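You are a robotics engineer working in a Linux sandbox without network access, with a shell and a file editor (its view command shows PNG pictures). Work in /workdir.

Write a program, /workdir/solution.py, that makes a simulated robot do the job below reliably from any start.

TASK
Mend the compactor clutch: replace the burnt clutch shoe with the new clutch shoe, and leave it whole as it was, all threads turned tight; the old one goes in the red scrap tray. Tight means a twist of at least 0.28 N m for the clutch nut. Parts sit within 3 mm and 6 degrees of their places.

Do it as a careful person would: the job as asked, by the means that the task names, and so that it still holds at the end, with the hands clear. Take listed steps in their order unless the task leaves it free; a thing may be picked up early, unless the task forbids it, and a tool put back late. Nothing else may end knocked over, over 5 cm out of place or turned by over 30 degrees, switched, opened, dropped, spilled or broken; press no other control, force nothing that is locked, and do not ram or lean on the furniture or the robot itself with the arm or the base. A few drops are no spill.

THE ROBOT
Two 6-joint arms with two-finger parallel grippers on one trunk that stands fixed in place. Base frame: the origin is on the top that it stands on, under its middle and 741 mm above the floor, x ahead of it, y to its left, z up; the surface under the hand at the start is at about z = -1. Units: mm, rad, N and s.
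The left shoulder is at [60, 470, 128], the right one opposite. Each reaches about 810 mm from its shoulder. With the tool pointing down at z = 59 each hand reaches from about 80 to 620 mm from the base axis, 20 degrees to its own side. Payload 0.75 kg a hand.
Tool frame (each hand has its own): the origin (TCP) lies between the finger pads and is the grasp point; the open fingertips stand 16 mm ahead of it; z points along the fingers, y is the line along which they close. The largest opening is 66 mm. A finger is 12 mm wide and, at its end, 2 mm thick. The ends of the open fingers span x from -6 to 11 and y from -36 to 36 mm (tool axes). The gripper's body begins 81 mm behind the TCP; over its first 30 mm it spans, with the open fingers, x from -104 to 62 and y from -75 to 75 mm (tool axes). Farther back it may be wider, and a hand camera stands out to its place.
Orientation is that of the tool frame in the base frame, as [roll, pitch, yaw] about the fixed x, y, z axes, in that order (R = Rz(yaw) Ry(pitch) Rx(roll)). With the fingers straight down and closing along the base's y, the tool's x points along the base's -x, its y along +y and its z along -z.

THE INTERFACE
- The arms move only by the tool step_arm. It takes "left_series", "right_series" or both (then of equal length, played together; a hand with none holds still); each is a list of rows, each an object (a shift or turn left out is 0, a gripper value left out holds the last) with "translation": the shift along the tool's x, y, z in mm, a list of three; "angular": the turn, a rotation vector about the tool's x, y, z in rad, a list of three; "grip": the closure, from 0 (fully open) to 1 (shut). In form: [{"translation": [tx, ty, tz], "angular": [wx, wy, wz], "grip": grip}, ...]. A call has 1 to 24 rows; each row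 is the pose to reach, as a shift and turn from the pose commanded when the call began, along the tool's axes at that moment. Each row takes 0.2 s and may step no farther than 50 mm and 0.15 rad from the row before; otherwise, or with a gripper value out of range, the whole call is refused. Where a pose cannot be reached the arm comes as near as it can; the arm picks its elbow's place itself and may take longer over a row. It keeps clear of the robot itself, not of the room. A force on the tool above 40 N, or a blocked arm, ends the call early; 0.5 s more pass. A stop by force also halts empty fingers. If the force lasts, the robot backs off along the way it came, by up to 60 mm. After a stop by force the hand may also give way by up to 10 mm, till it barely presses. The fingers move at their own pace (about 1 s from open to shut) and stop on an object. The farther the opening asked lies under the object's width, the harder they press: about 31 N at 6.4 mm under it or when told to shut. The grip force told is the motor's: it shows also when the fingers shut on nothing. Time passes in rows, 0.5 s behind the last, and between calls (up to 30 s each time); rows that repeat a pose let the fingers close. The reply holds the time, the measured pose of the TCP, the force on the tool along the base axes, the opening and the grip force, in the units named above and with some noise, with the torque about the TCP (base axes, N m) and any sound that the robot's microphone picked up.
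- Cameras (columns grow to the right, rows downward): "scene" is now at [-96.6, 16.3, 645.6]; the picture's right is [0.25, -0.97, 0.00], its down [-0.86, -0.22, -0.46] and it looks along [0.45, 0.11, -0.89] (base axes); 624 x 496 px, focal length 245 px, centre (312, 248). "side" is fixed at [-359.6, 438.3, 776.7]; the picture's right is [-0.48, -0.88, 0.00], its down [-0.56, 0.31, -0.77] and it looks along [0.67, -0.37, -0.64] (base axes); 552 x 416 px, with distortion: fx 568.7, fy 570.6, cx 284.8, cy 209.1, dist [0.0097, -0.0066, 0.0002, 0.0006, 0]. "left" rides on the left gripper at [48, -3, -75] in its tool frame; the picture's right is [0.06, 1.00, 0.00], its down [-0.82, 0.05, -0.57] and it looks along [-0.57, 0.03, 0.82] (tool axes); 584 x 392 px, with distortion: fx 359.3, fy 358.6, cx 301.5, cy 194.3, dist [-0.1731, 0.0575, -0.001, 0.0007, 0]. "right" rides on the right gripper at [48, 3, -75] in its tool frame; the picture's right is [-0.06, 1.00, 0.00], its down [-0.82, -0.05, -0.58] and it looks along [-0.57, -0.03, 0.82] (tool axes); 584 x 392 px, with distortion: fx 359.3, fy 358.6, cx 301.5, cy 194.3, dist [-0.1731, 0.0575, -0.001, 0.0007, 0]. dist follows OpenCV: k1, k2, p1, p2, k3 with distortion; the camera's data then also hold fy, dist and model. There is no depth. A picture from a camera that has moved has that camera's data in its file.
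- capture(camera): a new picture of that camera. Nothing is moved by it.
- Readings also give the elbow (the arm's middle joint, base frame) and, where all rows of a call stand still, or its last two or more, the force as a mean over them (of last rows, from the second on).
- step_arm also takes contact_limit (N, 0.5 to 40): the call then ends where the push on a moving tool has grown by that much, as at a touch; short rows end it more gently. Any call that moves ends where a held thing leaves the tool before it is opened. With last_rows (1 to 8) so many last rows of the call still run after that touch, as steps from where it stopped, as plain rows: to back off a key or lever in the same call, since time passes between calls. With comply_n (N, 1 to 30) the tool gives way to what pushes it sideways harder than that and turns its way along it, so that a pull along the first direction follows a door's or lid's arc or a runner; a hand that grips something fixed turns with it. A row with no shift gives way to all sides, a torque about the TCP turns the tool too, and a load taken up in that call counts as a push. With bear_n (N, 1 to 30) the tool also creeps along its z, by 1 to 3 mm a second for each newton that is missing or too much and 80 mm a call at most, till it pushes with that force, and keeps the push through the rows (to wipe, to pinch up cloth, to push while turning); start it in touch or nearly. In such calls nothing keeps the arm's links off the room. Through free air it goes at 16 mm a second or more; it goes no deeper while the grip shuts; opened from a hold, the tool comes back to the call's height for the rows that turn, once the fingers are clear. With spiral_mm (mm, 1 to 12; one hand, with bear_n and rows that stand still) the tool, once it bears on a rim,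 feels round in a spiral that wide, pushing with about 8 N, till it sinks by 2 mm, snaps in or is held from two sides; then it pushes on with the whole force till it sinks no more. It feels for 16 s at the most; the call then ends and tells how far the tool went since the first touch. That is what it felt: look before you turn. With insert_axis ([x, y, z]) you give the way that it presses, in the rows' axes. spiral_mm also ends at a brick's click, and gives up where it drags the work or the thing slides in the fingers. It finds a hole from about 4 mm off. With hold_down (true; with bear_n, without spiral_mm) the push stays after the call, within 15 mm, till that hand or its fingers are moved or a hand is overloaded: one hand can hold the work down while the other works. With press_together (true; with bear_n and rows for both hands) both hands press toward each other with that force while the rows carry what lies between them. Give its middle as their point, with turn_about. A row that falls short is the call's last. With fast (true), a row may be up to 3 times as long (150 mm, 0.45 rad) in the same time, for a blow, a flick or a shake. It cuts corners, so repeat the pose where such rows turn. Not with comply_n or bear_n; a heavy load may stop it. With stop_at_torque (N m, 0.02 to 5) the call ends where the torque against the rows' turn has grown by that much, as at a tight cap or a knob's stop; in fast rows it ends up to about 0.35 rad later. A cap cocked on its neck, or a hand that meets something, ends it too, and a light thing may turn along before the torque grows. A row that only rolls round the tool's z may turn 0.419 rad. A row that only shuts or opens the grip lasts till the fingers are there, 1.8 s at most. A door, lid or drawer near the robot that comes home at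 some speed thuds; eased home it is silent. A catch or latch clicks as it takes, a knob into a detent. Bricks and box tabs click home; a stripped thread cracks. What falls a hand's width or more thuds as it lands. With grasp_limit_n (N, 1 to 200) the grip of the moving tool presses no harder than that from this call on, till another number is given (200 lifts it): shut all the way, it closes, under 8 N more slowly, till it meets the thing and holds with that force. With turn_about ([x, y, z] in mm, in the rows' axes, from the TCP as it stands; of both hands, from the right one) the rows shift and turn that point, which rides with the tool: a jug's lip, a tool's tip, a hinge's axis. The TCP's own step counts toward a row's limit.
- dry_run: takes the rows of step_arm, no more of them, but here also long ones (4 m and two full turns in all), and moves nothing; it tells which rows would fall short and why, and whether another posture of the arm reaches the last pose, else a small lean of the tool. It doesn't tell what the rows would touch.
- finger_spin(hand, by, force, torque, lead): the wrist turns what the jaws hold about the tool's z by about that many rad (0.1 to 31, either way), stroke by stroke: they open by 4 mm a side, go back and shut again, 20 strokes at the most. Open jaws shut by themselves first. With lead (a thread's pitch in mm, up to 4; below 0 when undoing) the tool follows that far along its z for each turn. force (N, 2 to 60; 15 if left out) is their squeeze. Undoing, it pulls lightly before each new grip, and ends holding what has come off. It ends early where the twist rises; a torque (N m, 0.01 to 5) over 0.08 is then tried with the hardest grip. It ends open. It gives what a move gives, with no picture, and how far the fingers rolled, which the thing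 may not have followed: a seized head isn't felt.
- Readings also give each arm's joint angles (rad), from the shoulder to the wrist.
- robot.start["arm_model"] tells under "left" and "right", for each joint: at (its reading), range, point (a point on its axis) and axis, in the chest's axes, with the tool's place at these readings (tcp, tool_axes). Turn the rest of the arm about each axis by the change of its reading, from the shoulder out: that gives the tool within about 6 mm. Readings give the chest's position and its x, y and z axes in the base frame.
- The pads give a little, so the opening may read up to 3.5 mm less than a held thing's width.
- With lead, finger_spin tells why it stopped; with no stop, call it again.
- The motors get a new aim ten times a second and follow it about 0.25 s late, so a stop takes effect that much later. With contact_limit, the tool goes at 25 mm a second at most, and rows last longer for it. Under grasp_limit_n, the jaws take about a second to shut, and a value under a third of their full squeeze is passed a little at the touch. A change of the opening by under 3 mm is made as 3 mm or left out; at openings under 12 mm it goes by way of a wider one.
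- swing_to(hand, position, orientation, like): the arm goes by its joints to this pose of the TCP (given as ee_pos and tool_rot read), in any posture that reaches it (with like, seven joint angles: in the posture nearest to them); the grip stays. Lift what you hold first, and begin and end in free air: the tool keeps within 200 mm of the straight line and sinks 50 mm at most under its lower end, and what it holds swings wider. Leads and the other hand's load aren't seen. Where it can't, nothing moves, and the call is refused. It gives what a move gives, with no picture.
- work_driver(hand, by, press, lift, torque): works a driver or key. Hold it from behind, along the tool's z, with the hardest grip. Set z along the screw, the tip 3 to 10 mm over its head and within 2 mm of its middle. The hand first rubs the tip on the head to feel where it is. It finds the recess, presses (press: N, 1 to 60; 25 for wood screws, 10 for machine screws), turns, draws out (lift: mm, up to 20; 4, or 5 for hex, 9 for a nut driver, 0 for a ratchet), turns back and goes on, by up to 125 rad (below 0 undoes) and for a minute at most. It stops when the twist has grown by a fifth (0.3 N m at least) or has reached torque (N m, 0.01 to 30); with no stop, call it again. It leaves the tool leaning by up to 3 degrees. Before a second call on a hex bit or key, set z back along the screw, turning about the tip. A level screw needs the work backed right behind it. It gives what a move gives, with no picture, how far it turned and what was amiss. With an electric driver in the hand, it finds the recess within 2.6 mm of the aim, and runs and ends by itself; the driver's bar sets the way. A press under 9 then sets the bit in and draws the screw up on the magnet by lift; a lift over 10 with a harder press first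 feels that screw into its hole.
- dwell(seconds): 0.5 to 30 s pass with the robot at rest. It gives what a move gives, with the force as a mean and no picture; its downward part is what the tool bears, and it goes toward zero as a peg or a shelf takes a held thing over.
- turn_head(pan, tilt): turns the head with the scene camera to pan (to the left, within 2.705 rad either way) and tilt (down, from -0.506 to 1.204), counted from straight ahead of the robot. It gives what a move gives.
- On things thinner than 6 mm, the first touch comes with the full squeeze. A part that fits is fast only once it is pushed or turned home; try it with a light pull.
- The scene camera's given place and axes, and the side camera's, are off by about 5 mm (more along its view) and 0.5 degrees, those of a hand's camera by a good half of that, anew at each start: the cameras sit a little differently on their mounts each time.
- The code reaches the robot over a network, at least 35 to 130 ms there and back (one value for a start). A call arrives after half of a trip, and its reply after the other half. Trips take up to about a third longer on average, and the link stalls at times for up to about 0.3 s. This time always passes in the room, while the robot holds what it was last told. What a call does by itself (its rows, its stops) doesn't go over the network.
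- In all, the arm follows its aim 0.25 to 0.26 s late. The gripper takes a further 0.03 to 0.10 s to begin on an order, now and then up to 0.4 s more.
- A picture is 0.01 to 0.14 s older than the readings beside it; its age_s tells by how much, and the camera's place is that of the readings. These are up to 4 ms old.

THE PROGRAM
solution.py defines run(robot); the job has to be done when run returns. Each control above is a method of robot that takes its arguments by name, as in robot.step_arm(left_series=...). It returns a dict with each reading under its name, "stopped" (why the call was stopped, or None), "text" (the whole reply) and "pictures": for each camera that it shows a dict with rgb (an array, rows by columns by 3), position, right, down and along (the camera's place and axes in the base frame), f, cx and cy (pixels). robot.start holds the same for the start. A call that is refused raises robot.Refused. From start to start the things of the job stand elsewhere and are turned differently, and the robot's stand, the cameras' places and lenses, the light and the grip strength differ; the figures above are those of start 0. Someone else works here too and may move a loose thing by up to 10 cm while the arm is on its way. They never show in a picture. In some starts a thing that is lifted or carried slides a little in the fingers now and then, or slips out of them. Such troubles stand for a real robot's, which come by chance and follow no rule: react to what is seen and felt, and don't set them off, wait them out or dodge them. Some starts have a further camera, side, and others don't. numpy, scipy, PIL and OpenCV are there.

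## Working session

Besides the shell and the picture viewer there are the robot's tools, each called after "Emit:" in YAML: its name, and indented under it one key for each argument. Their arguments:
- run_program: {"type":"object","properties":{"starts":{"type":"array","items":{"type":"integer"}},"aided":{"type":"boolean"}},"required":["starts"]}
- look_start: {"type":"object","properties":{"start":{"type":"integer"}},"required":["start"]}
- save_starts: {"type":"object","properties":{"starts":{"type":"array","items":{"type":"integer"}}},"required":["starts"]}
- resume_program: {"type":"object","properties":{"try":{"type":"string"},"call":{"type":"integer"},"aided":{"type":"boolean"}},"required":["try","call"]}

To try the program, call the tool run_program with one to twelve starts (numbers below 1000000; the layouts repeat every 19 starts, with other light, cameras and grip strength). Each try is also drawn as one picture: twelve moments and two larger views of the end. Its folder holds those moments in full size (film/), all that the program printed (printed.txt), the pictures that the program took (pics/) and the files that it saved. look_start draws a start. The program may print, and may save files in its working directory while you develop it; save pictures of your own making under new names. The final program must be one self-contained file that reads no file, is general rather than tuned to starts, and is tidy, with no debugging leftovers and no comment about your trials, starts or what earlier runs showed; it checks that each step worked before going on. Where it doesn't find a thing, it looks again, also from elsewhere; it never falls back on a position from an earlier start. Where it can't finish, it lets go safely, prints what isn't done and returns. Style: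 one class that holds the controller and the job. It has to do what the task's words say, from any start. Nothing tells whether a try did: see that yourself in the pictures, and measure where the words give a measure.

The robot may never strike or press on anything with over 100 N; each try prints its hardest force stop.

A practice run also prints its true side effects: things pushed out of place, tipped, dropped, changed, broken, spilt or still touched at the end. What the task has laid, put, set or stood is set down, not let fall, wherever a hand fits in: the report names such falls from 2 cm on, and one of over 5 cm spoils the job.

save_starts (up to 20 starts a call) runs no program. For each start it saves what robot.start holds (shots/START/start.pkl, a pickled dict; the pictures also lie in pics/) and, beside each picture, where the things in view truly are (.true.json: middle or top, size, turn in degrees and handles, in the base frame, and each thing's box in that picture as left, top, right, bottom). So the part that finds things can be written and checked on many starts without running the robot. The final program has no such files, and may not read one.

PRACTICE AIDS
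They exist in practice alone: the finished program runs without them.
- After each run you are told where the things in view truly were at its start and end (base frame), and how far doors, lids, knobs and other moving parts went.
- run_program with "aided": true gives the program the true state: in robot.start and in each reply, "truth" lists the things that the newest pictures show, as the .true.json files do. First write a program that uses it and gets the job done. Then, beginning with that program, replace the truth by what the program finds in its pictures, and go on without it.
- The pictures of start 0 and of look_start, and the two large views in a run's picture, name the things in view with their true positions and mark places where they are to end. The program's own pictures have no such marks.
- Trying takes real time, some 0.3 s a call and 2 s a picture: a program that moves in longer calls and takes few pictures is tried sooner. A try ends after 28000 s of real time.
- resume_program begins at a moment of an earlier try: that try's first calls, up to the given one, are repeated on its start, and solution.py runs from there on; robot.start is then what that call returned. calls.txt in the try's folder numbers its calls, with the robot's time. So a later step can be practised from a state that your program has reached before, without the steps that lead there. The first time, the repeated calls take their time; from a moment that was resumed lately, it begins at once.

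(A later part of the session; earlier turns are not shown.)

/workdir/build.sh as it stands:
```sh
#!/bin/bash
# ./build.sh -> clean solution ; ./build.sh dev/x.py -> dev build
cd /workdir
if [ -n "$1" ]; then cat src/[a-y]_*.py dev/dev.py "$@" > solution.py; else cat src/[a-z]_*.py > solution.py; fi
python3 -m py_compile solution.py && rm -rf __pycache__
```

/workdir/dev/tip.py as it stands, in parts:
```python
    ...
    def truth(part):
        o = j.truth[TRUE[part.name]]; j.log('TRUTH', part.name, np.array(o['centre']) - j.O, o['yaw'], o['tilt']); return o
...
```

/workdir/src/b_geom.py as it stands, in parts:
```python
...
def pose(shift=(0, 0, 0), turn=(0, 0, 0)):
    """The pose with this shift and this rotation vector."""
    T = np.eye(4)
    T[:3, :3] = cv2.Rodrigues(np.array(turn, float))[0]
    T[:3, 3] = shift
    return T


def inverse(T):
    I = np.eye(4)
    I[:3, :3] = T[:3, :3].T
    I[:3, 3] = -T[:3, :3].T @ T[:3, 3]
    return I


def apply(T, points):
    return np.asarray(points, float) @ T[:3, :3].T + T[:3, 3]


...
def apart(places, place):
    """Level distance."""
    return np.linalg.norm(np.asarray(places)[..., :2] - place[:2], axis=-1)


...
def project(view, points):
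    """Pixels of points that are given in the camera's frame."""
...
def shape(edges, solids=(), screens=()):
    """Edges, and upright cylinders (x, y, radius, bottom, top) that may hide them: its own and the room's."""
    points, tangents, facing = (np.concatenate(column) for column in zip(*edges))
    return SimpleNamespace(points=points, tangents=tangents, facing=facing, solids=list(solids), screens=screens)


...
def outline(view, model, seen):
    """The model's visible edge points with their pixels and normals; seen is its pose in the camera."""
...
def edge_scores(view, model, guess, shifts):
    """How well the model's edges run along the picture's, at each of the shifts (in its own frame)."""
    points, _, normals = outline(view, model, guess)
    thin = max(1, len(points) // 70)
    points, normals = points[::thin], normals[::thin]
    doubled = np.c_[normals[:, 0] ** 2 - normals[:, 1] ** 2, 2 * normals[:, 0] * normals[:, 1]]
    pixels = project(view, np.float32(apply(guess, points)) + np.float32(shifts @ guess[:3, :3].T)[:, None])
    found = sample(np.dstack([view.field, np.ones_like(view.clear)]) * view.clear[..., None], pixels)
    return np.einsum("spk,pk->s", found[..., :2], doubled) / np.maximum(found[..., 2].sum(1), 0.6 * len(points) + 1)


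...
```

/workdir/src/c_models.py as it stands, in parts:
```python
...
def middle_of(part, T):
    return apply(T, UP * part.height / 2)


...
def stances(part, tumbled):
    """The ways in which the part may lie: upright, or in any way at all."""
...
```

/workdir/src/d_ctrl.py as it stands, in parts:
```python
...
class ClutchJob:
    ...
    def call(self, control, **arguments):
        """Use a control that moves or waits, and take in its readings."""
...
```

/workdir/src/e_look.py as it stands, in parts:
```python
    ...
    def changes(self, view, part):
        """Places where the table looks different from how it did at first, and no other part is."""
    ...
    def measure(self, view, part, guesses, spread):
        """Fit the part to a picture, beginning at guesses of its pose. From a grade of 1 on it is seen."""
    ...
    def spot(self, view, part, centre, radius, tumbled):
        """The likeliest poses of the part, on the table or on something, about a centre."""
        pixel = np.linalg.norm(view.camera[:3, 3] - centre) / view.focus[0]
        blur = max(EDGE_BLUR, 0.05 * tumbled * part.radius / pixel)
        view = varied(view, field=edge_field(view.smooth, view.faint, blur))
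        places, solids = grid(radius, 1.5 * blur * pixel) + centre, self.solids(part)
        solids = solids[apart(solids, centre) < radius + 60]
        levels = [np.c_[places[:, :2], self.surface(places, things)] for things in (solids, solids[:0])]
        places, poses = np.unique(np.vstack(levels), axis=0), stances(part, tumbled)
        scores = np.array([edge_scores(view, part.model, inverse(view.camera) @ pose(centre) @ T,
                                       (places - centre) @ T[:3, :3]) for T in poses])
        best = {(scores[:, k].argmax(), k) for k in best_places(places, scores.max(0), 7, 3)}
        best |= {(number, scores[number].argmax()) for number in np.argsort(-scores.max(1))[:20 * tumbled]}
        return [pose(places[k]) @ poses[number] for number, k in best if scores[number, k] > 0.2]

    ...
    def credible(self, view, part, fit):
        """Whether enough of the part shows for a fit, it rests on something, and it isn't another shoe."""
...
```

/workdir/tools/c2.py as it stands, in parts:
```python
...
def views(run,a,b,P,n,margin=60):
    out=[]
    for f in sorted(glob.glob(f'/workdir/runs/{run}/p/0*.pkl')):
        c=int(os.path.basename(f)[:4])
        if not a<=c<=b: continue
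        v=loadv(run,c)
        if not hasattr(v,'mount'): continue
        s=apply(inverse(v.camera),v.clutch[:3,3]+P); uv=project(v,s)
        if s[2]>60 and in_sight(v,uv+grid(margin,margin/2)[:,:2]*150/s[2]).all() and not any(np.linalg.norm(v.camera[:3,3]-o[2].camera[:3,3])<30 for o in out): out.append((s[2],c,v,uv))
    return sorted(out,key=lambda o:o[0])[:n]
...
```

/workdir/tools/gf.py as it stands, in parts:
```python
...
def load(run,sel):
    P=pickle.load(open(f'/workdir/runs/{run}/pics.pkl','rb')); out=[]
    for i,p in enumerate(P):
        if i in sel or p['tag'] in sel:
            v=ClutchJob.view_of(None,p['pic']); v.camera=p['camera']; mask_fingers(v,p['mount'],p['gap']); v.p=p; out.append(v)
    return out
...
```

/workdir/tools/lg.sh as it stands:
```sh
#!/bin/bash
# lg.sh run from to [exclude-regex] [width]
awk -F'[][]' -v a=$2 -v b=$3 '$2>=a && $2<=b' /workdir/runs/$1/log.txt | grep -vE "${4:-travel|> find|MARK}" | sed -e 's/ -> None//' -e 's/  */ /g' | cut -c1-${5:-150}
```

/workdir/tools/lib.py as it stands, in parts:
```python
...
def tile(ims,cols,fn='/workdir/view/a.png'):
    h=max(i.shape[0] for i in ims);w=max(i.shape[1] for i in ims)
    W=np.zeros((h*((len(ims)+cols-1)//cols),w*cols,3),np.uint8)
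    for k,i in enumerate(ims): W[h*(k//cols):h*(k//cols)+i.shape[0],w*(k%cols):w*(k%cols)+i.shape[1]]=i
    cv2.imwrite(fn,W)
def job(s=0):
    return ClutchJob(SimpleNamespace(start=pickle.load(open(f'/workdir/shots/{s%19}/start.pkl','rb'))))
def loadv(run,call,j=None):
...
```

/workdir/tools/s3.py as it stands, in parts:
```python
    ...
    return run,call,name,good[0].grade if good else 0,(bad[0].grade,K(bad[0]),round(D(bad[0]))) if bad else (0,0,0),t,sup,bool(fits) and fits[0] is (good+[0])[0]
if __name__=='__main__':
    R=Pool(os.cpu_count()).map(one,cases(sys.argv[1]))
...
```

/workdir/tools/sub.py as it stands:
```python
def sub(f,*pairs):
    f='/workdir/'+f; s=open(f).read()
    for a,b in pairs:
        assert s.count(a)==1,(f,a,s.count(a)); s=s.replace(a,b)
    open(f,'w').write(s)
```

View /workdir/view/a.png

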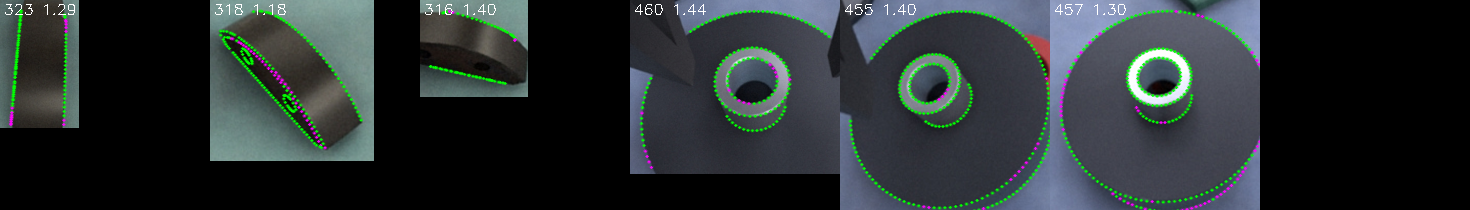

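```bash
cd /workdir && cat > tools/s6.py <<'E'
# s6.py run call part x,y,z : all trials of the tumbled search
exec(open('/workdir/tools/lib.py').read())
run,c,name,P=sys.argv[1],int(sys.argv[2]),sys.argv[3],np.array(eval(sys.argv[4]),float)
j=job(); v=loadv(run,c,j); p=[p for p in j.parts if p.name.startswith(name)][0]; t0=time.time()
S=j.spot(v,p,j.clutch[:3,3]+P+[12,-9,0],40,True); print(len(stances(p,True)),len(S),time.time()-t0)
R=[]
for T in S:
    f=j.measure(v,p,[T],[8,8,8,.2,.2,.2]); R.append((f.merit,T,f))
for m,T,f in sorted(R,key=lambda r:-r[0])[:12]:
    print((middle_of(p,T)-j.clutch[:3,3]-P).round(),T[:3,2],T[:3,0],'->',(middle_of(p,f.pose)-j.clutch[:3,3]-P).round(),f.pose[:3,2],'g%.2f n%d'%(f.grade,f.count),j.credible(v,p,f),len(outline(v,p.model,f.seen)[0]))
print(time.time()-t0)
E
python3 tools/s6.py 031_start30 316 burnt -24,204,11
```

```text
2568 21 15.668479681015015
[-8. 17. 22.] [-0.26 -0.66  0.71] [-0.68  0.64  0.35] -> [-9. 22. 22.] [-0.22 -0.81  0.54] g1.40 n58 True 63
[-5. 17. 16.] [-0.26 -0.83  0.5 ] [-0.35  0.56  0.75] -> [-1. 27. 33.] [-0.22 -0.82  0.54] g1.09 n67 False 88
[ 6.  8. 10.] [-0.26 -0.83  0.5 ] [0.39 0.39 0.84] -> [ 9. 24. 32.] [-0.22 -0.81  0.54] g1.06 n65 False 89
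[15. 11. 23.] [ 0.   -0.71  0.71] [0.97 0.18 0.18] -> [20. 13. 25.] [-0.13 -0.78  0.62] g1.19 n38 True 46
[12.  8. 21.] [ 0.   -0.71  0.71] [-0.97 -0.18 -0.18] -> [14. 15. 27.] [ 0.06 -0.75  0.65] g0.90 n48 False 75
[15. 11. 22.] [ 0.   -0.71  0.71] [0.87 0.35 0.35] -> [19. 16. 27.] [-0.16 -0.78  0.6 ] g1.06 n39 True 53
[-14.  20.  23.] [-0.48 -0.52  0.71] [-0.74  0.67  0.  ] -> [-17.  20.  21.] [-0.35 -0.67  0.65] g0.97 n42 True 67
[15.  8. 23.] [ 0.   -0.71  0.71] [1. 0. 0.] -> [22.  8. 20.] [-0.07 -0.75  0.66] g1.10 n35 True 46
[12. 11. 16.] [-0.26 -0.83  0.5 ] [0.61 0.27 0.75] -> [20. 15. 26.] [-0.18 -0.79  0.58] g1.04 n36 True 49
[-2.  8. 12.] [-0.26 -0.66  0.71] [ 0.48 -0.72 -0.5 ] -> [-13.  19.  20.] [-0.37 -0.7   0.61] g0.87 n41 True 66
[ 6.  8. 17.] [ 0.   -0.71  0.71] [-0.87 -0.35 -0.35] -> [20. 12. 24.] [-0.03 -0.73  0.68] g0.76 n43 True 105
[-5. 14. 23.] [-0.26 -0.66  0.71] [-0.93  0.36  0.  ] -> [-17.  16.  17.] [-0.37 -0.66  0.65] g1.02 n32 False 52
16.155990600585938
```

```bash
cd /workdir && python3 - <<'E'
exec(open('tools/sub.py').read())
sub('src/b_geom.py',('''    """How well the model's edges run along the picture's, at each of the shifts (in its own frame)."""
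    points, _, normals = outline(view, model, guess)
    thin = max(1, len(points) // 70)
''','''    """How well the model's edges run along the picture's, at each of the shifts (in its own frame)."""
    points, _, normals = outline(view, model, guess)
    thin, weight = max(1, len(points) // 70), np.sqrt(len(points) / 100)
'''),('''    return np.einsum("spk,pk->s", found[..., :2], doubled) / np.maximum(found[..., 2].sum(1), 0.6 * len(points) + 1)
''','''    shown = np.maximum(found[..., 2].sum(1), 0.6 * len(points) + 1)
    return weight * np.einsum("spk,pk->s", found[..., :2], doubled) / shown
'''))
sub('src/e_look.py',('scores[number, k] > 0.2]','scores[number, k] > 0.15]'))
E
python3 tools/s6.py 031_start30 316 burnt -24,204,11 | head -6
grep -E "see" runs/029_start{6,8}/log.txt | grep -E "new_shoe|nut" | grep -E "t(9|1[78])[0-9]$" | awk '{print $1,$3}' | uniq | tr '\n' ' '; grep -E "see" runs/029_start{6,8}/log.txt | grep -E "new_shoe|nut" | grep -E "t(9|1[78])[0-9]$" | sed 's/.*TRUE//' | uniq
```

```text
2568 21 15.716045379638672
[-2. -0.  0.] [0.37 0.93 0.  ] [-0. -0.  1.] -> [-1. -0. -0.] [ 0.25  0.97 -0.  ] g1.19 n167 True 207
[-2.  5.  8.] [0.13 0.99 0.  ] [-0.26  0.03  0.97] -> [-1. -0.  0.] [ 0.25  0.97 -0.  ] g1.19 n166 True 206
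[0. 3. 2.] [0.25 0.93 0.26] [-0.07 -0.25  0.97] -> [-1. -0.  0.] [ 0.25  0.97 -0.  ] g1.18 n166 True 207
[6. 3. 8.] [0.37 0.93 0.  ] [ 0.24 -0.1   0.97] -> [-1. -0.  0.] [ 0.25  0.97 -0.  ] g1.18 n166 True 207
[0. 5. 8.] [-0.48 -0.88  0.  ] [ 0.23 -0.12  0.97] -> [-1. -0.  0.] [-0.25 -0.97 -0.  ] g1.15 n161 True 206
runs/029_start6/log.txt:[75] new_shoe:1 runs/029_start6/log.txt:[75] new_shoe:2 runs/029_start6/log.txt:[77] new_shoe:1 runs/029_start6/log.txt:[82] new_shoe:1 runs/029_start6/log.txt:[104] new_shoe:1 runs/029_start6/log.txt:[106] new_shoe:1 runs/029_start6/log.txt:[111] new_shoe:1 runs/029_start6/log.txt:[135] new_shoe:0 runs/029_start6/log.txt:[137] new_shoe:0 runs/029_start6/log.txt:[175] new_shoe:2 runs/029_start6/log.txt:[177] new_shoe:1 runs/029_start6/log.txt:[177] new_shoe:2 runs/029_start6/log.txt:[182] new_shoe:2 runs/029_start6/log.txt:[204] new_shoe:0 runs/029_start6/log.txt:[204] new_shoe:1 runs/029_start6/log.txt:[204] new_shoe:2 runs/029_start6/log.txt:[206] new_shoe:0 runs/029_start6/log.txt:[206] new_shoe:1 runs/029_start6/log.txt:[206] new_shoe:2 runs/029_start6/log.txt:[301] nut:0 runs/029_start6/log.txt:[320] nut:0 runs/029_start6/log.txt:[320] nut:1 runs/029_start6/log.txt:[322] nut:1 runs/029_start6/log.txt:[327] nut:1 runs/029_start8/log.txt:[110] new_shoe:1 runs/029_start8/log.txt:[110] new_shoe:2 runs/029_start8/log.txt:[112] new_shoe:2 runs/029_start8/log.txt:[117] new_shoe:2 runs/029_start8/log.txt:[256] nut:0 runs/029_start8/log.txt:[274] nut:1 runs/029_start8/log.txt:[276] nut:1 runs/029_start8/log.txt:[281] nut:1  [-171. -138.    0.] y61.0 t90
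 [ 168. -448.    0.] y-150.0 t90
 [ -17. -188.    0.] y150.0 t180
 [-171. -153.   -4.] y121.0 t90
 [ 222. -452.    0.] y60.0 t180
 [-185. -154.   13.] y61.0 t90
 [-189. -160.   -5.] y61.0 t90
 [-189. -134.   -3.] y91.0 t90
 [-235. -123.   13.] y61.0 t90
 [-237. -126.   -5.] y56.0 t90
```

```bash
cd /workdir && ./build.sh dev/juggle.py && (timeout 3000 python3 tools/s3.py '028_*' 1 > view/s3.txt 2>&1 &) ; cp -r src old/src_v032; echo ok
```

```text
ok
```

Emit:
run_program:
  starts: [3,8,11,12,15,17]
  aided: true

```text
start 3: the program ran to its end; ended at 2651 s after 1247 calls; force stops 0; side effects: none; picture: runs/032_start3/film.png
truly, at the start (base frame, mm): clutch shoe middle [236.0, -73.0, 9.0], turned 154.0 degrees; clutch drum middle [336.0, -111.0, 78.0], turned -93.0 degrees; belt sheave middle [336.0, -111.0, 96.0], turned -93.0 degrees; cup washer middle [336.0, -111.0, 112.0], turned -93.0 degrees; clutch nut middle [336.0, -111.0, 123.0], turned 32.0 degrees; red scrap tray top [432.0, 184.0, 3.0], turned -89.0 degrees; scrap tray middle [432.0, 184.0, 17.0], turned -89.0 degrees; spanner middle [429.0, -342.0, 18.0], turned -93.0 degrees; leaflet middle [623.0, -250.0, 132.0], turned -96.0 degrees
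truly, at the end (base frame, mm): clutch shoe middle [297.0, -109.0, 55.0], turned 177.0 degrees; clutch shoe middle [353.0, -146.0, 55.0], turned -63.0 degrees; clutch shoe middle [357.0, -79.0, 55.0], turned 57.0 degrees; shoe cover middle [336.0, -111.0, 74.0], turned -139.0 degrees; clutch drum middle [336.0, -111.0, 78.0], turned -38.0 degrees; belt sheave middle [336.0, -111.0, 96.0], turned -80.0 degrees; cup washer middle [336.0, -112.0, 112.0], turned 146.0 degrees; clutch nut middle [336.0, -111.0, 121.0], turned -4.0 degrees; burnt clutch shoe middle [446.0, 181.0, 13.0], turned -90.0 degrees; red scrap tray top [432.0, 184.0, 3.0], turned -89.0 degrees; spanner middle [429.0, -342.0, 18.0], turned -93.0 degrees; scrap tray middle [432.0, 184.0, 17.0], turned -89.0 degrees; leaflet middle [623.0, -250.0, 132.0], turned -96.0 degrees

start 8: the program ran to its end; ended at 2215 s after 508 calls; force stops 0; side effects: none; picture: runs/032_start8/film.png
truly, at the start (base frame, mm): clutch shoe middle [52.0, -192.0, 5.0], turned 58.0 degrees; clutch drum middle [274.0, -63.0, 74.0], turned -104.0 degrees; belt sheave middle [274.0, -63.0, 92.0], turned -104.0 degrees; cup washer middle [274.0, -63.0, 108.0], turned -104.0 degrees; clutch nut middle [274.0, -63.0, 117.0], turned -104.0 degrees; red scrap tray top [426.0, 207.0, -1.0], turned -100.0 degrees; leaflet middle [527.0, -230.0, 128.0], turned -107.0 degrees; spanner middle [320.0, -307.0, 14.0], turned -104.0 degrees; scrap tray middle [426.0, 207.0, 13.0], turned -100.0 degrees
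truly, at the end (base frame, mm): clutch shoe middle [52.0, -192.0, 5.0], turned 58.0 degrees; clutch shoe middle [284.0, -100.0, 51.0], turned -74.0 degrees; clutch shoe middle [301.0, -36.0, 51.0], turned 46.0 degrees; shoe cover middle [125.0, -83.0, 3.0], turned -120.0 degrees; clutch drum middle [-37.0, -224.0, 25.0], turned -86.0 degrees; belt sheave middle [193.0, -232.0, 6.0], turned -120.0 degrees; cup washer middle [156.0, -160.0, -1.0], turned -151.0 degrees; clutch nut middle [250.0, -192.0, 0.0], turned 26.0 degrees; burnt clutch shoe middle [354.0, 144.0, 7.0], turned -109.0 degrees; red scrap tray top [431.0, 223.0, -1.0], turned -106.0 degrees; spanner middle [320.0, -307.0, 14.0], turned -104.0 degrees; leaflet middle [527.0, -230.0, 128.0], turned -107.0 degrees; scrap tray middle [431.0, 223.0, 13.0], turned -106.0 degrees
Stopped, as the burnt shoe was not found. Not done: put the burnt shoe in the scrap tray; fit the new shoe; fit the cover; fit the drum; fit the sheave; fit the washer; screw the nut on and tighten it.

start 11: the program ran to its end; ended at 2623 s after 1078 calls; force stops 0; side effects: cc pulley on the floor; picture: runs/032_start11/film.png
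truly, at the start (base frame, mm): clutch shoe middle [354.0, -232.0, 0.0], turned 166.0 degrees; clutch drum middle [310.0, -66.0, 69.0], turned -89.0 degrees; belt sheave middle [310.0, -66.0, 87.0], turned -89.0 degrees; cup washer middle [310.0, -66.0, 103.0], turned -89.0 degrees; clutch nut middle [310.0, -66.0, 115.0], turned -139.0 degrees; red scrap tray top [382.0, 236.0, -6.0], turned -85.0 degrees; spanner middle [420.0, -288.0, 9.0], turned -88.0 degrees; scrap tray middle [382.0, 236.0, 8.0], turned -85.0 degrees; leaflet middle [606.0, 15.0, 123.0], turned -88.0 degrees
truly, at the end (base frame, mm): clutch shoe middle [354.0, -232.0, 0.0], turned 166.0 degrees; clutch shoe middle [328.0, -32.0, 46.0], turned 61.0 degrees; clutch drum middle [310.0, -65.0, 69.0], turned -88.0 degrees; belt sheave middle [-1549.0, 4467.0, -721.0], turned 88.0 degrees; cup washer middle [230.0, -171.0, -6.0], turned -90.0 degrees; clutch nut middle [282.0, -209.0, -5.0], turned -28.0 degrees; red scrap tray top [382.0, 236.0, -6.0], turned -85.0 degrees; spanner middle [420.0, -288.0, 9.0], turned -88.0 degrees; scrap tray middle [382.0, 236.0, 8.0], turned -85.0 degrees
Stopped, as the sheave was not found. Not done: take off the sheave; take off the drum; take off the cover; put the burnt shoe in the scrap tray; fit the new shoe; fit the cover; fit the drum; fit the sheave; fit the washer; screw the nut on and tighten it.

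start 12: the program ran to its end; ended at 1143 s after 498 calls; force stops 2, the hardest at 50 N; side effects: none; picture: runs/032_start12/film.png
truly, at the start (base frame, mm): clutch shoe middle [134.0, -227.0, 4.0], turned 48.0 degrees; clutch drum middle [267.0, -47.0, 73.0], turned -105.0 degrees; belt sheave middle [267.0, -47.0, 91.0], turned -105.0 degrees; cup washer middle [267.0, -47.0, 107.0], turned -105.0 degrees; clutch nut middle [267.0, -47.0, 116.0], turned -105.0 degrees; red scrap tray top [420.0, 222.0, -2.0], turned -101.0 degrees; leaflet middle [488.0, -207.0, 127.0], turned -100.0 degrees; spanner middle [311.0, -292.0, 13.0], turned -104.0 degrees; scrap tray middle [420.0, 222.0, 11.0], turned -101.0 degrees
truly, at the end (base frame, mm): clutch shoe middle [134.0, -227.0, 4.0], turned 48.0 degrees; clutch shoe middle [294.0, -20.0, 50.0], turned 45.0 degrees; clutch drum middle [267.0, -48.0, 73.0], turned -91.0 degrees; belt sheave middle [267.0, -48.0, 91.0], turned -91.0 degrees; cup washer middle [267.0, -48.0, 107.0], turned -91.0 degrees; clutch nut middle [209.0, -154.0, 3.0], turned -38.0 degrees; burnt clutch shoe middle [229.0, -38.0, 50.0], turned 165.0 degrees; red scrap tray top [420.0, 222.0, -2.0], turned -101.0 degrees; spanner middle [311.0, -292.0, 13.0], turned -104.0 degrees; leaflet middle [488.0, -207.0, 127.0], turned -100.0 degrees; scrap tray middle [420.0, 222.0, 11.0], turned -101.0 degrees
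Stopped, as the nut is not on the table: the right arm stopped: stopped in row 9 (right hand): the force on the tool passed its limit at 47 N (the readings are from after the stop); the commanded pose is now the measured one. Not done: take off the nut; take off the washer; take off the sheave; take off the drum; take off the cover; put the burnt shoe in the scrap tray; fit the new shoe; fit the cover; fit the drum; fit the sheave; fit the washer; screw the nut on and tighten it.

start 15: the program ran to its end; ended at 1564 s after 691 calls; force stops 0; side effects: none; picture: runs/032_start15/film.png
truly, at the start (base frame, mm): clutch shoe middle [342.0, 54.0, 9.0], turned 109.0 degrees; clutch drum middle [337.0, -71.0, 78.0], turned -76.0 degrees; belt sheave middle [337.0, -71.0, 96.0], turned -76.0 degrees; cup washer middle [337.0, -71.0, 112.0], turned -76.0 degrees; clutch nut middle [337.0, -71.0, 124.0], turned -112.0 degrees; red scrap tray top [342.0, 240.0, 3.0], turned -72.0 degrees; scrap tray middle [342.0, 240.0, 17.0], turned -72.0 degrees; spanner middle [494.0, -263.0, 18.0], turned -76.0 degrees; leaflet middle [630.0, -18.0, 132.0], turned -68.0 degrees
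truly, at the end (base frame, mm): clutch shoe middle [300.0, -80.0, 55.0], turned -167.0 degrees; clutch shoe middle [348.0, -34.0, 55.0], turned 74.0 degrees; shoe cover middle [337.0, -71.0, 74.0], turned -104.0 degrees; clutch drum middle [316.0, -94.0, 90.0], turned -53.0 degrees; belt sheave middle [189.0, -112.0, 10.0], turned -62.0 degrees; cup washer middle [248.0, -175.0, 3.0], turned 119.0 degrees; clutch nut middle [355.0, -220.0, 4.0], turned -176.0 degrees; burnt clutch shoe middle [355.0, 242.0, 13.0], turned -70.0 degrees; red scrap tray top [342.0, 239.0, 3.0], turned -72.0 degrees; spanner middle [494.0, -263.0, 18.0], turned -76.0 degrees; leaflet middle [630.0, -18.0, 132.0], turned -68.0 degrees; scrap tray middle [342.0, 239.0, 17.0], turned -72.0 degrees
Stopped, as the drum is not on the clutch: the right arm cannot reach [327. -77. 237.]. Not done: fit the drum; fit the sheave; fit the washer; screw the nut on and tighten it.
The hand is not clear, as the right arm cannot reach [327. -77. 237.].

start 17: the program ran to its end; ended at 4968 s after 1477 calls; force stops 0; side effects: none; picture: runs/032_start17/film.png
truly, at the start (base frame, mm): clutch shoe middle [8.0, -205.0, 1.0], turned -81.0 degrees; clutch drum middle [229.0, -188.0, 70.0], turned -103.0 degrees; belt sheave middle [229.0, -188.0, 88.0], turned -103.0 degrees; cup washer middle [229.0, -188.0, 104.0], turned -103.0 degrees; clutch nut middle [229.0, -188.0, 114.0], turned 157.0 degrees; red scrap tray top [377.0, 86.0, -5.0], turned -99.0 degrees; leaflet middle [467.0, -362.0, 123.0], turned -109.0 degrees; spanner middle [279.0, -431.0, 10.0], turned -103.0 degrees
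truly, at the end (base frame, mm): clutch shoe middle [192.0, -179.0, 47.0], turned 166.0 degrees; clutch drum middle [229.0, -187.0, 70.0], turned -67.0 degrees; belt sheave middle [245.0, -275.0, 9.0], turned -135.0 degrees; cup washer middle [57.0, -140.0, -5.0], turned -100.0 degrees; clutch nut middle [332.0, -63.0, -4.0], turned 95.0 degrees; burnt clutch shoe middle [379.0, 78.0, 5.0], turned 79.0 degrees; red scrap tray top [378.0, 85.0, -5.0], turned -100.0 degrees; spanner middle [279.0, -431.0, 10.0], turned -103.0 degrees; leaflet middle [467.0, -362.0, 123.0], turned -109.0 degrees
Stopped, as the sheave was not found. Not done: fit the sheave; fit the washer; screw the nut on and tighten it.
```

```bash
cd /workdir && cat view/s3.txt | cut -c1-160 | head -30; for d in runs/032_*; do echo "== $d $(grep END $d/log.txt)"; grep -E "TROUBLE|!!|FOUND" $d/log.txt | grep -vE "torque grew|on purpose" | sed 's/  */ /g' | cut -c1-125 | head -24; done
```

```text
burnt shoe 21 good [1.04 1.05 1.08 1.21] bad [1.42 1.39 1.38 1.17] t 99.6
cover 32 good [1.2  1.22 1.22 1.28] bad [1.31 1.3  1.29 1.1 ] t 16.5
drum 33 good [1.32 1.33 1.33 1.37] bad [1.37 1.35 1.33 0.76] t 14.1
new shoe 22 good [0.   0.   1.09 1.44] bad [1.36 1.33 1.32 1.16] t 108.9
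nut 34 good [0.  0.  0.  1.5] bad [1.63 1.61 1.6  1.3 ] t 26.6
sheave 31 good [1.27 1.28 1.28 1.36] bad [1.36 0.95 0.84 0.68] t 15.0
washer 30 good [1.24 1.26 1.26 1.37] bad [1.45 1.43 1.42 1.01] t 28.1
('028_start1', 384, 'new shoe') 0.00 bad 1.21 lie84 d35 oldsup 0.73 False
('028_start1', 420, 'new shoe') 0.00 bad 1.03 lie102 d16 oldsup 0.78 False
('028_start14', 599, 'nut') 0.00 bad 1.63 lie0 d8 oldsup 0.55 False
('028_start2', 591, 'nut') 0.00 bad 1.55 lie0 d9 oldsup 0.52 False
('028_start3', 531, 'nut') 1.40 bad 1.47 lie67 d5 oldsup 0.82 False
('028_start3', 562, 'nut') 0.00 bad 1.61 lie0 d8 oldsup 0.58 False
('028_start4', 558, 'nut') 0.00 bad 1.56 lie0 d9 oldsup 0.57 False
('028_start5', 589, 'nut') 0.00 bad 1.55 lie0 d9 oldsup 0.57 False
('028_start5', 599, 'nut') 0.00 bad 1.60 lie0 d8 oldsup 0.56 False
== runs/032_start11 [1078] END real 2794 cpu 671
[92] !! step_arm stopped in row 4 (right hand): the held thing left the tool; the commanded pose is now the measured one
[92] TROUBLE in slide the nut slipped from the fingers | r [ -0.3 -0.4 161. ] t0.3 F[-0.1 -0.6 -1.2] Tz0.05 gap0.0/15.7
[102] FOUND nut calls 7 [ 0. 0. 133.] t0 true t0 err 1.3
[139] FOUND nut calls 15 [-249. -93. 10.] t90 true t90 err 2.4
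[160] !! force [-3.7 -3.4 18.5]
[173] FOUND nut calls 9 [ -30. -143. 5.] t0 true t0 err 1.7
[204] FOUND washer calls 6 [ -80. -105. 3.] t0 true t0 err 0.7
[226] !! step_arm heard: thud
[227] !! step_arm heard: thud, thud, thud, thud
[495] FOUND sheave calls 265 [ 107. -244. 30.] t81 true t90 err 5218.9
[508] TROUBLE in grasp the fingers did not close on the sheave | r [ 106.7 -237.3 62.7] t21.3 F[0.1 0. 0.4] Tz-0.01 gap0.0/15
[641] FOUND sheave calls 130 [ 259. -124. 33.] t78 true t90 err 5169.4
[653] TROUBLE in grasp the fingers did not close on the sheave | r [ 251. -132.9 58.1] t30.4 F[-0.1 0. -0.4] Tz0.01 gap0.0/16
[763] FOUND sheave calls 107 [225. -27. 26.] t46 true t90 err 5067.9
[772] TROUBLE in grasp the fingers did not close on the sheave | r [209. -32.6 44.7] t44.5 F[ 1.1 0.7 -0.2] Tz0.01 gap0.0/16.
[788] FOUND sheave calls 13 [219. -20. 29.] t43 true t90 err 5058.9
[790] TROUBLE in travel the right arm cannot reach [ 537. -101. 204.] | r [154.3 -53.7 79.4] t17.4 F[-1.5 -2. 0.5] Tz0.05 gap
[850] FOUND sheave calls 59 [ 287. -112. 28.] t79 true t90 err 5170.1
[862] TROUBLE in grasp the fingers did not close on the sheave | r [ 273.5 -124.4 44.4] t24.0 F[ 1.3 -0.9 1.2] Tz0.03 gap0.0/
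[1076] TROUBLE in find the sheave was not found | l [ 75.6 255.1 103.5] t0.3 F[-3. 1.3 -1.1] Tz0.03 gap65.9/0.1
[1077] FOUND sheave calls 212 [ 287. -112. 28.] t79 true t90 err 5170.1
== runs/032_start12 [498] END real 1417 cpu 270
[183] FOUND nut calls 64 [-53. 51. 15.] t40 true t90 err 158.7
[191] !! force [-6. 19.2 18.9]
[192] !! force [-3.6 14.1 18.1]
[193] !! force [-4. 14.5 18.6]
[194] !! force [-4.1 14.1 18.8]
[195] !! force [-3.6 14.2 18.3]
[196] !! force [-3.9 16.1 19.4]
[197] !! force [-5.2 16.2 19.8]
[198] !! force [-5. 15.8 19.8]
[199] TROUBLE in grasp the fingers did not close on the nut | l [-53.2 56.1 25.6] t26.0 F[0.1 0.5 1.4] Tz0.0 gap0.0/17.9
[220] FOUND nut calls 18 [-55. 49. 15.] t43 true t90 err 156.6
[228] !! force [-4.7 21.5 21.6]
[229] !! force [-2.6 17.2 21. ]
[230] !! force [-3.2 16.5 21.4]
[231] !! force [-2.7 16.4 20. ]
[232] !! force [-2.9 16.4 20.5]
[233] !! force [-3.6 16.5 20.6]
[234] !! force [-4. 17.5 20.1]
[235] !! force [-3.1 16.1 19.4]
[236] TROUBLE in grasp the fingers did not close on the nut | l [-52.5 55.1 26.8] t37.8 F[-0.4 0.9 0.7] Tz0.03 gap0.0/25.9
[254] FOUND nut calls 15 [-46. 68. 15.] t48 true t90 err 175.2
[263] !! force [-3.8 22.8 13.1]
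[263] TROUBLE in grasp the fingers did not close on the nut | l [-38.8 81.9 19.4] t21.9 F[-3.8 22.8 13.1] Tz0.05 gap0.0/27.0
[284] FOUND nut calls 18 [-47. 56. 12.] t45 true t90 err 163.7
== runs/032_start15 [691] END real 1942 cpu 406
[100] FOUND nut calls 6 [ 3. -48. 92.] t0 true t0 err 1.1
[241] FOUND washer calls 96 [ -89. -101. 4.] t0 true t0 err 0.9
[273] FOUND sheave calls 5 [-148. -41. 12.] t0 true t0 err 1.1
[312] FOUND drum calls 7 [ -42. -167. 35.] t5 true t5 err 0.9
[442] FOUND cover calls 73 [ -71. -130. 15.] t8 true t8 err 0.9
[504] FOUND burnt shoe calls 8 [-106. 72. 11.] t1 true t0 err 1.2
[570] FOUND new shoe calls 6 [-113. 95. 10.] t91 true t90 err 3.3
[609] FOUND new shoe calls 7 [ -40. -203. 11.] t0 true t0 err 1.0
[667] FOUND cover calls 6 [-0. 0. 75.] t0 true t0 err 0.8
[683] TROUBLE in travel the right arm cannot reach [327. -77. 237.] | r [-10.5 -6. 197.1] t16.1 F[-2.2 -4. -1.7] Tz-0.02 gap4
[683] TROUBLE in travel the right arm cannot reach [327. -77. 237.] | r [-10.5 -6. 197.1] t16.1 F[-2.2 -4. -1.7] Tz-0.02 gap4
[683] TROUBLE in travel the right arm cannot reach [327. -77. 237.] | r [-10.5 -6. 197.1] t16.1 F[-2.2 -4. -1.7] Tz-0.02 gap4
[684] FOUND drum calls 0 [-17. -14. 176.] t15 true t50 err 85.5
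[684] TROUBLE in travel the right arm cannot reach [327. -77. 237.] | r [-10.5 -6. 197.1] t16.1 F[-2.2 -4. -1.7] Tz-0.02 gap4
[684] TROUBLE in travel the right arm cannot reach [327. -77. 237.] | r [-10.5 -6. 197.1] t16.1 F[-2.2 -4. -1.7] Tz-0.02 gap4
[684] TROUBLE in travel the right arm cannot reach [327. -77. 237.] | r [-10.5 -6. 197.1] t16.1 F[-2.2 -4. -1.7] Tz-0.02 gap4
[685] FOUND drum calls 0 [-17. -14. 176.] t15 true t50 err 85.5
[685] TROUBLE in travel the right arm cannot reach [327. -77. 237.] | r [-10.5 -6. 197.1] t16.1 F[-2.2 -4. -1.7] Tz-0.02 gap4
[685] TROUBLE in travel the right arm cannot reach [327. -77. 237.] | r [-10.5 -6. 197.1] t16.1 F[-2.2 -4. -1.7] Tz-0.02 gap4
[685] TROUBLE in travel the right arm cannot reach [327. -77. 237.] | r [-10.5 -6. 197.1] t16.1 F[-2.2 -4. -1.7] Tz-0.02 gap4
[686] FOUND drum calls 0 [-17. -14. 176.] t15 true t50 err 85.5
[686] TROUBLE in travel the right arm cannot reach [327. -77. 237.] | r [-10.5 -6. 197.1] t16.1 F[-2.2 -4. -1.7] Tz-0.02 gap4
[686] TROUBLE in travel the right arm cannot reach [327. -77. 237.] | r [-10.5 -6. 197.1] t16.1 F[-2.2 -4. -1.7] Tz-0.02 gap4
[686] TROUBLE in travel the right arm cannot reach [327. -77. 237.] | r [-10.5 -6. 197.1] t16.1 F[-2.2 -4. -1.7] Tz-0.02 gap4
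== runs/032_start17 [1477] END real 5614 cpu 2237
[84] !! force [ 2.1 5.1 -18.1]
[213] FOUND nut calls 112 [-46. 56. 6.] t44 true t0 err 163.9
[221] !! force [ 4.7 13.4 12. ]
[222] !! force [ 5.6 14.7 13.6]
[223] !! force [ 5.3 14.8 15.6]
[224] !! force [ 5.3 14.2 15.3]
[225] !! force [ 4.7 14.4 15.2]
[226] !! force [ 4.9 13.9 16.2]
[227] !! force [ 4.5 14.2 14.8]
[228] !! force [ 4.5 14. 14.9]
[229] !! force [13.6 24.5 5.5]
[233] !! step_arm stopped in row 3 (right hand): the held thing left the tool; the commanded pose is now the measured one
[233] TROUBLE in slide the nut slipped from the fingers | r [-29.6 78.4 32.8] t33.7 F[ 0.3 1.4 -1. ] Tz0.0 gap0.0/16.6
[453] FOUND nut calls 217 [100. 126. 5.] t0 true t0 err 2.9
[473] !! step_arm heard: thud
[484] FOUND washer calls 7 [-77. 28. 3.] t0 true t0 err 1.8
[533] !! step_arm heard: thud
[544] FOUND sheave calls 7 [ 4. -391. 12.] t0 true t180 err 3.9
[573] !! step_arm heard: thud
[585] FOUND drum calls 8 [ 29. -362. 52.] t4 true t3 err 3.8
[650] FOUND cover calls 6 [-126. -24. 9.] t0 true t0 err 1.8
[720] FOUND burnt shoe calls 18 [-106. 31. 11.] t1 true t180 err 3.0
[789] FOUND new shoe calls 7 [-221. -19. 10.] t0 true t0 err 2.2
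[970] FOUND new shoe calls 165 [-207. 116. 12.] t91 true t90 err 3.4
== runs/032_start3 [1247] END real 2971 cpu 630
[240] FOUND nut calls 142 [-15. -95. 11.] t90 true t90 err 0.8
[262] !! force [-7.1 -4.2 20. ]
[301] FOUND washer calls 6 [-99. -66. 3.] t0 true t0 err 0.9
[324] !! step_arm heard: thud
[340] FOUND sheave calls 12 [ 7. -242. 12.] t0 true t0 err 1.4
[377] FOUND drum calls 6 [-151. -18. 40.] t11 true t11 err 1.3
[440] FOUND cover calls 7 [-93. 3. 27.] t8 true t9 err 0.7
[499] FOUND burnt shoe calls 7 [-64. 70. 10.] t0 true t0 err 1.7
[566] FOUND new shoe calls 7 [-93. 32. 11.] t90 true t90 err 1.2
[599] FOUND new shoe calls 7 [-141. -141. 11.] t96 true t90 err 2.3
[632] FOUND new shoe calls 7 [-201. 149. 8.] t84 true t90 err 5.2
[722] FOUND cover calls 7 [-172. 28. 8.] t0 true t0 err 0.5
[858] FOUND drum calls 79 [-231. 116. 30.] t0 true t0 err 0.4
[927] FOUND sheave calls 5 [ 14. -176. 12.] t0 true t0 err 1.1
[990] FOUND washer calls 12 [-202. -109. 3.] t0 true t0 err 1.1
[1031] !! step_arm heard: thud
[1099] FOUND nut calls 64 [ 40. -95. 11.] t90 true t90 err 1.4
[1130] FOUND nut calls 7 [-121. -90. 5.] t0
== runs/032_start8 [508] END real 3242 cpu 1321
[121] FOUND nut calls 6 [ -24. -130. 6.] t0 true t0 err 1.3
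[150] FOUND washer calls 6 [-119. -96. 4.] t1 true t0 err 0.9
[182] FOUND sheave calls 5 [ -81. -168. 11.] t0 true t0 err 0.9
[220] FOUND drum calls 6 [-139. -19. 30.] t0 true t0 err 0.8
[281] FOUND cover calls 6 [-150. -19. 8.] t0 true t0 err 1.4
[506] TROUBLE in find the burnt shoe was not found | l [250.7 338.7 177.6] t0.2 F[-3.5 1.8 -1.6] Tz-0.03 gap65.9/0.1
[507] FOUND burnt shoe calls 194 [ 81. 167. 72.] t5 true t90 err 72.5
```

```bash
cd /workdir && tools/lg.sh 032_start12 112 160 'travel|settle|MARK' 130 | head -40; echo; grep -n "DROP" runs/032_start8/log.txt | tail -1 | cut -c1-150; tools/lg.sh 032_start8 306 345 'travel|settle|MARK' 130 | head -30
```

```text
[114] DROP nut | r [-13. -93.4 82.9] t5.5 F[-1.6 -1.9 -0.5] Tz0.07 gap17.9/32.7 part[-14.4 -94. 65.9]
[118] let_go | r [-13.1 -94.2 82.6] t5.6 F[-0.4 -0.7 -0.3] Tz0.0 gap32.9/0.0
[118] > find nut
[122] see none
[122] see nut:any sup 0.68 n 45 [ 15.5 -79. 8.4] y174.6 t58.0
[125] see nut:up sup 0.39 n 36 [ 28.1 -73.7 10.7] y42.1 t0.6
[125] see nut:any sup 0.86 n 37 [ 6.6 -81.3 10.6] y-173.8 t55.8
[127] see none
[127] see nut:any sup 0.56 n 53 [ 31.2 -65.1 10. ] y-113.9 t19.2
[129] see nut:up sup 0.37 n 34 [ 29.4 -66.7 10.9] y44.5 t0.4
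[129] see nut:any sup 0.87 n 34 [ 18.6 -78.9 3.2] y-174.5 t54.8
[132] see none
[132] see nut:any sup 0.84 n 36 [ 27.9 -55.9 13.9] y90.5 t55.1
[135] changes ns nut -> ([114.52 607.42 -1.82]) 
[137] see nut:up sup 0.37 n 30 [ 23.4 -63.9 10.4] y13.8 t0.2
[137] see nut:any sup 0.59 n 46 [ 31.5 -63.1 4. ] y-52.5 t20.7
[140] see nut:up sup 0.35 n 32 [ 5.8 -44.4 86.4] y26.5 t0.5
[140] see nut:any sup 0.54 n 44 [ 21.8 -80.3 12.1] y165.0 t75.5
[142] see none
[142] see nut:any sup 0.52 n 43 [ 28.5 -65.5 7.5] y-162.9 t21.9
[144] see none
[144] see nut:any sup 0.71 n 30 [ 41.2 -67.1 6.3] y-90.1 t62.8
[146] see nut:up sup 0.42 n 39 [-60.9 -49.8 0.6] y3.1 t0.1
[146] see nut:any sup 0.55 n 46 [-54.3 -45.7 9.7] y-129.9 t21.9
[148] see nut:up sup 0.47 n 38 [-55.9 -41. 10.6] y46.5 t0.2
[148] see nut:any sup 0.53 n 47 [-63.9 -47.1 18.5] y146.7 t25.2
[150] see nut:up sup 0.45 n 39 [ -0.2 0.2 117.5] y90.9 t0.2
[150] see nut:any sup 0.80 n 52 [-19.8 -20.5 112.6] y124.1 t48.6
[152] see nut:up sup 0.57 n 51 [ -0.4 0.2 118. ] y73.5 t0.5
[152] see nut:any sup 0.76 n 47 [ -3.4 -31.8 117.5] y165.5 t50.6
[154] see nut:up sup 0.49 n 27 [ 25.7 -59.5 11. ] y-2.1 t0.2
[154] see nut:any sup 0.68 n 40 [-28.8 -11.4 116.3] y125.9 t52.0
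[157] see nut:up sup 0.36 n 36 [ -0.7 0.6 121. ] y107.0 t0.2
[157] see nut:any sup 0.36 n 36 [ -0.7 0.6 121. ] y107.0 t0.2
[160] see nut:up sup 0.44 n 41 [ 0.3 0.2 129.9] y106.5 t0.3
[160] see nut:any sup 0.73 n 40 [-30.2 -5.5 115.4] y108.7 t51.0

253:[308]   DROP burnt shoe | l [ 78.  161.   91.5] t17.2 F[-1.7  3.1 -1.5] Tz-0.04 gap22.5/33.0 part[ 81.1 167.4  62.3]
[306] slide to (22.19) -> 22.43 | l [-41.9 7.6 98.5] t12.5 F[ 1. 0.8 -2.1] Tz0.01 gap22.5/32.9 part[-37.3 8.7 68.7]
[306] > put in the scrap tray None
[308] DROP burnt shoe | l [ 78. 161. 91.5] t17.2 F[-1.7 3.1 -1.5] Tz-0.04 gap22.5/33.0 part[ 81.1 167.4 62.3]
[312] let_go | l [ 78.1 160.9 91.7] t17.2 F[-0.2 0.3 0. ] Tz0.02 gap30.9/0.0
[312] > find burnt shoe
[316] see none
[316] see burnt_shoe:any sup 0.71 n 76 [110.3 212.2 21. ] y-64.2 t71.1
[318] see none
[318] see burnt_shoe:any sup 0.64 n 51 [142.6 206.3 30.5] y11.2 t57.5
[320] see burnt_shoe:up sup 0.43 n 84 [ 91.5 204.2 5.2] y-105.5 t0.9
[320] see burnt_shoe:any sup 0.90 n 77 [ 87.2 197.6 21.2] y106.5 t107.3
[323] see burnt_shoe:up sup 0.35 n 74 [ 66.6 211.8 1.6] y-109.9 t0.6
[323] see burnt_shoe:any sup 0.73 n 124 [ 76.3 198.2 9.3] y-77.3 t89.7
[325] see none
[325] see burnt_shoe:any sup 0.61 n 87 [106. 215.5 28.3] y141.6 t60.7
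[327] see none
[327] see burnt_shoe:any sup 0.92 n 78 [ 78.1 216.2 22.2] y-44.2 t96.6
[329] changes ns burnt shoe -> ([ -60.49 -161.44 4.56] [ -99.87 -232.33 4.56]) 
[332] see none
[332] see burnt_shoe:any sup 0.72 n 33 [-322.4 -144.5 48.1] y114.3 t49.3
[334] see none
[334] see burnt_shoe:any sup 0.49 n 27 [-345.4 -171.9 27.8] y118.7 t57.0
[336] see none
[336] see burnt_shoe:any sup 0.89 n 24 [-314.4 -124. 25.2] y177.5 t52.7
[339] see none
[339] see burnt_shoe:any sup 0.48 n 30 [-341.5 -196.6 17.7] y158.8 t50.8
[342] see none
[342] see burnt_shoe:any sup 0.76 n 25 [-345.9 -134.2 17.7] y-140.7 t53.1
```

```bash
cd /workdir && cat > tools/vv.py <<'E'
# vv.py cols scale run:call[:filter] ... -> montage of the logged fit pictures (last of each call)
import sys,glob,cv2,numpy as np
cols,sc=int(sys.argv[1]),float(sys.argv[2]); ims=[]
for a in sys.argv[3:]:
    run,calls=a.split(':')[:2]
    for c in calls.split(','):
        f=sorted(glob.glob(f'/workdir/runs/{run}/v/{int(c):04d}_*'))
        if f: ims.append(cv2.resize(cv2.imread(f[-1]),None,fx=sc,fy=sc,interpolation=cv2.INTER_AREA))
h,w=ims[0].shape[:2]; W=np.zeros((h*((len(ims)+cols-1)//cols),w*cols,3),np.uint8)
for k,i in enumerate(ims): W[h*(k//cols):h*(k//cols)+h,w*(k%cols):w*(k%cols)+w]=i
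cv2.imwrite('/workdir/view/a.png',W)
E
python3 tools/vv.py 3 0.55 032_start12:122,125,129 032_start8:320,323,327
```

```text
(no output)
```

View /workdir/view/a.png

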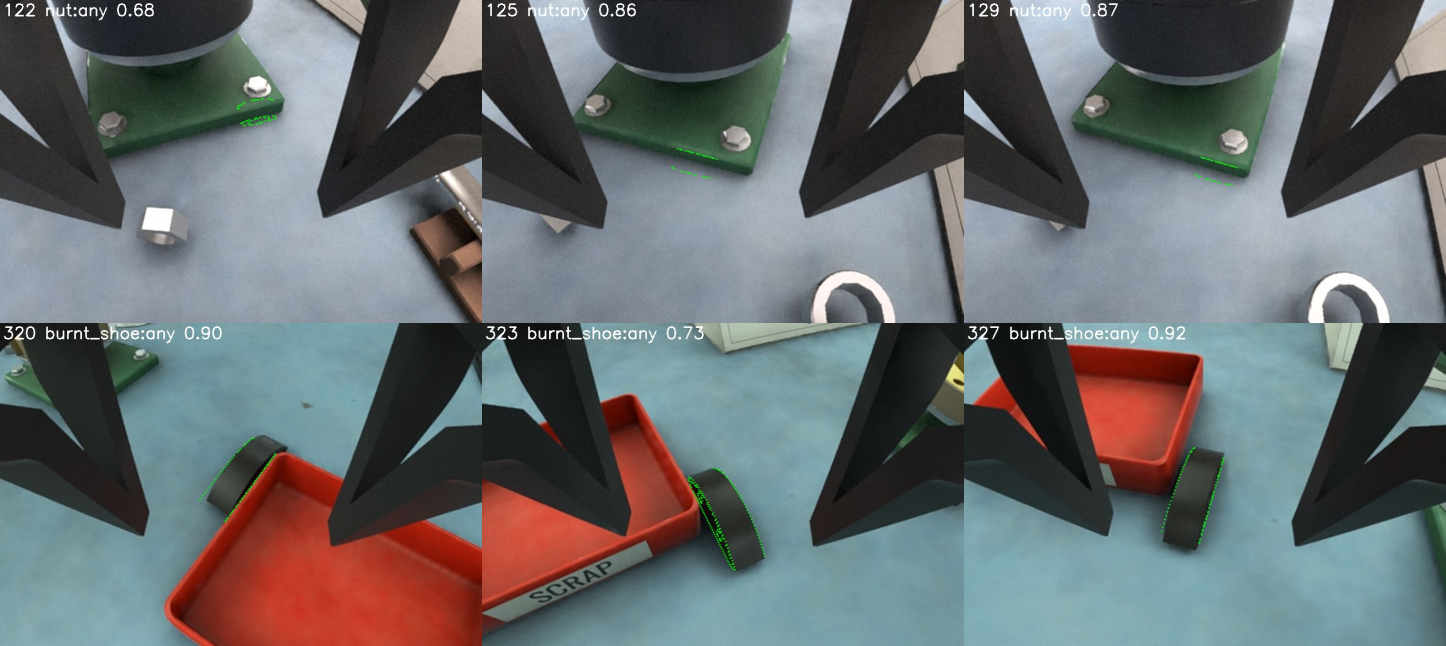

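```bash
cd /workdir && cat > tools/d1.py <<'E'
# scene differences at the 'changes' calls of runs
exec(open('/workdir/tools/lib.py').read())
import re,os
TRUE = dict(nut='clutch nut', washer='cup washer', sheave='belt sheave', drum='clutch drum', cover='shoe cover'); TRUE.update({'new shoe': 'clutch shoe', 'burnt shoe': 'burnt clutch shoe'})
def cases(pat):
    for d in sorted(glob.glob('/workdir/runs/'+pat)):
        L=open(d+'/log.txt').read(); run=os.path.basename(d); last=None
        first=min(int(os.path.basename(f)[:4]) for f in glob.glob(d+'/p/0*.pkl'))
        for m in re.finditer(r'\[(\d+)\] +changes ns ([a-z ]+) ->',L):
            j=job(); v=loadv(run,int(m[1]),j); o=v.truth.get(TRUE[m[2]])
            if not o or o['centre']==last or o['centre'][2]<-100: continue
            last=o['centre']; v0=loadv(run,first); O=np.array(v0.truth['clutch drum']['centre'])-[0,0,79]; v0.camera=v.camera
            j.first_overview=v0; j.ground=pickle.load(open(sorted(glob.glob(d+'/p/state*'))[0],'rb'))['ground']
            yield run,int(m[1]),j,v,[p for p in j.parts if p.name==m[2]][0],np.array(o['centre'])-O+j.clutch[:3,3]
if __name__=='__main__':
  ims=[]
  for run,c,j,v,p,P in cases(sys.argv[1]):
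    uv=project(v,apply(inverse(v.camera),P)); ch=j.changes(v,p)
    print(run,c,p.name,(P-j.clutch[:3,3]).round(),'last',(p.pose[:3,3]-j.clutch[:3,3]).round(),[int(apart(x,P)) for x in ch])
    d=np.log((v.smooth+8)/(j.first_overview.smooth+8)); d-=np.median(d,(0,1))
    a=[cv2.resize(cv2.getRectSubPix(np.ascontiguousarray(np.uint8(x)[...,::-1]),(60,60),tuple(map(float,uv))),(130,130),interpolation=cv2.INTER_CUBIC) for x in (v.rgb,np.clip(128+400*d,0,255))]
    ims.append(np.vstack(a))
  tile(ims,12)
E
python3 tools/d1.py '032_*'
```

```text
032_start11 134 nut [-250.  -95.   10.] last [ -8. -38. 137.] [7]
032_start12 135 nut [ -58. -107.    9.] last [-14. -94.  66.] [768]
032_start15 162 washer [ -89. -102.    4.] last [-41. -52. 129.] []
032_start15 380 cover [ -71. -129.   15.] last [ -8. -33. 148.] []
032_start17 128 nut [103. 125.   5.] last [ 39.  56. 102.] [671]
032_start17 715 burnt shoe [-104.   33.   10.] last [-38.  27.  67.] []
032_start17 812 new shoe [-205.  118.   11.] last [-68.   4.  67.] [135, 152]
032_start17 1226 sheave [ 16. -87.  18.] last [  4. -65. 149.] [247, 443]
032_start3 114 nut [-15. -96.  10.] last [-21. -53. 112.] [530, 393]
032_start3 335 sheave [   6. -243.   11.] last [ 15. -94. 107.] [21]
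032_start3 787 drum [-231.  116.   30.] last [-19.  -0. 145.] []
032_start3 985 washer [-203. -108.    4.] last [-14. -10. 145.] [2]
032_start3 1052 nut [ 39. -96.  10.] last [-21. -62. 110.] [555]
032_start8 329 burnt shoe [ 80. 207.  12.] last [ 81. 167.  62.] [516, 590]
```

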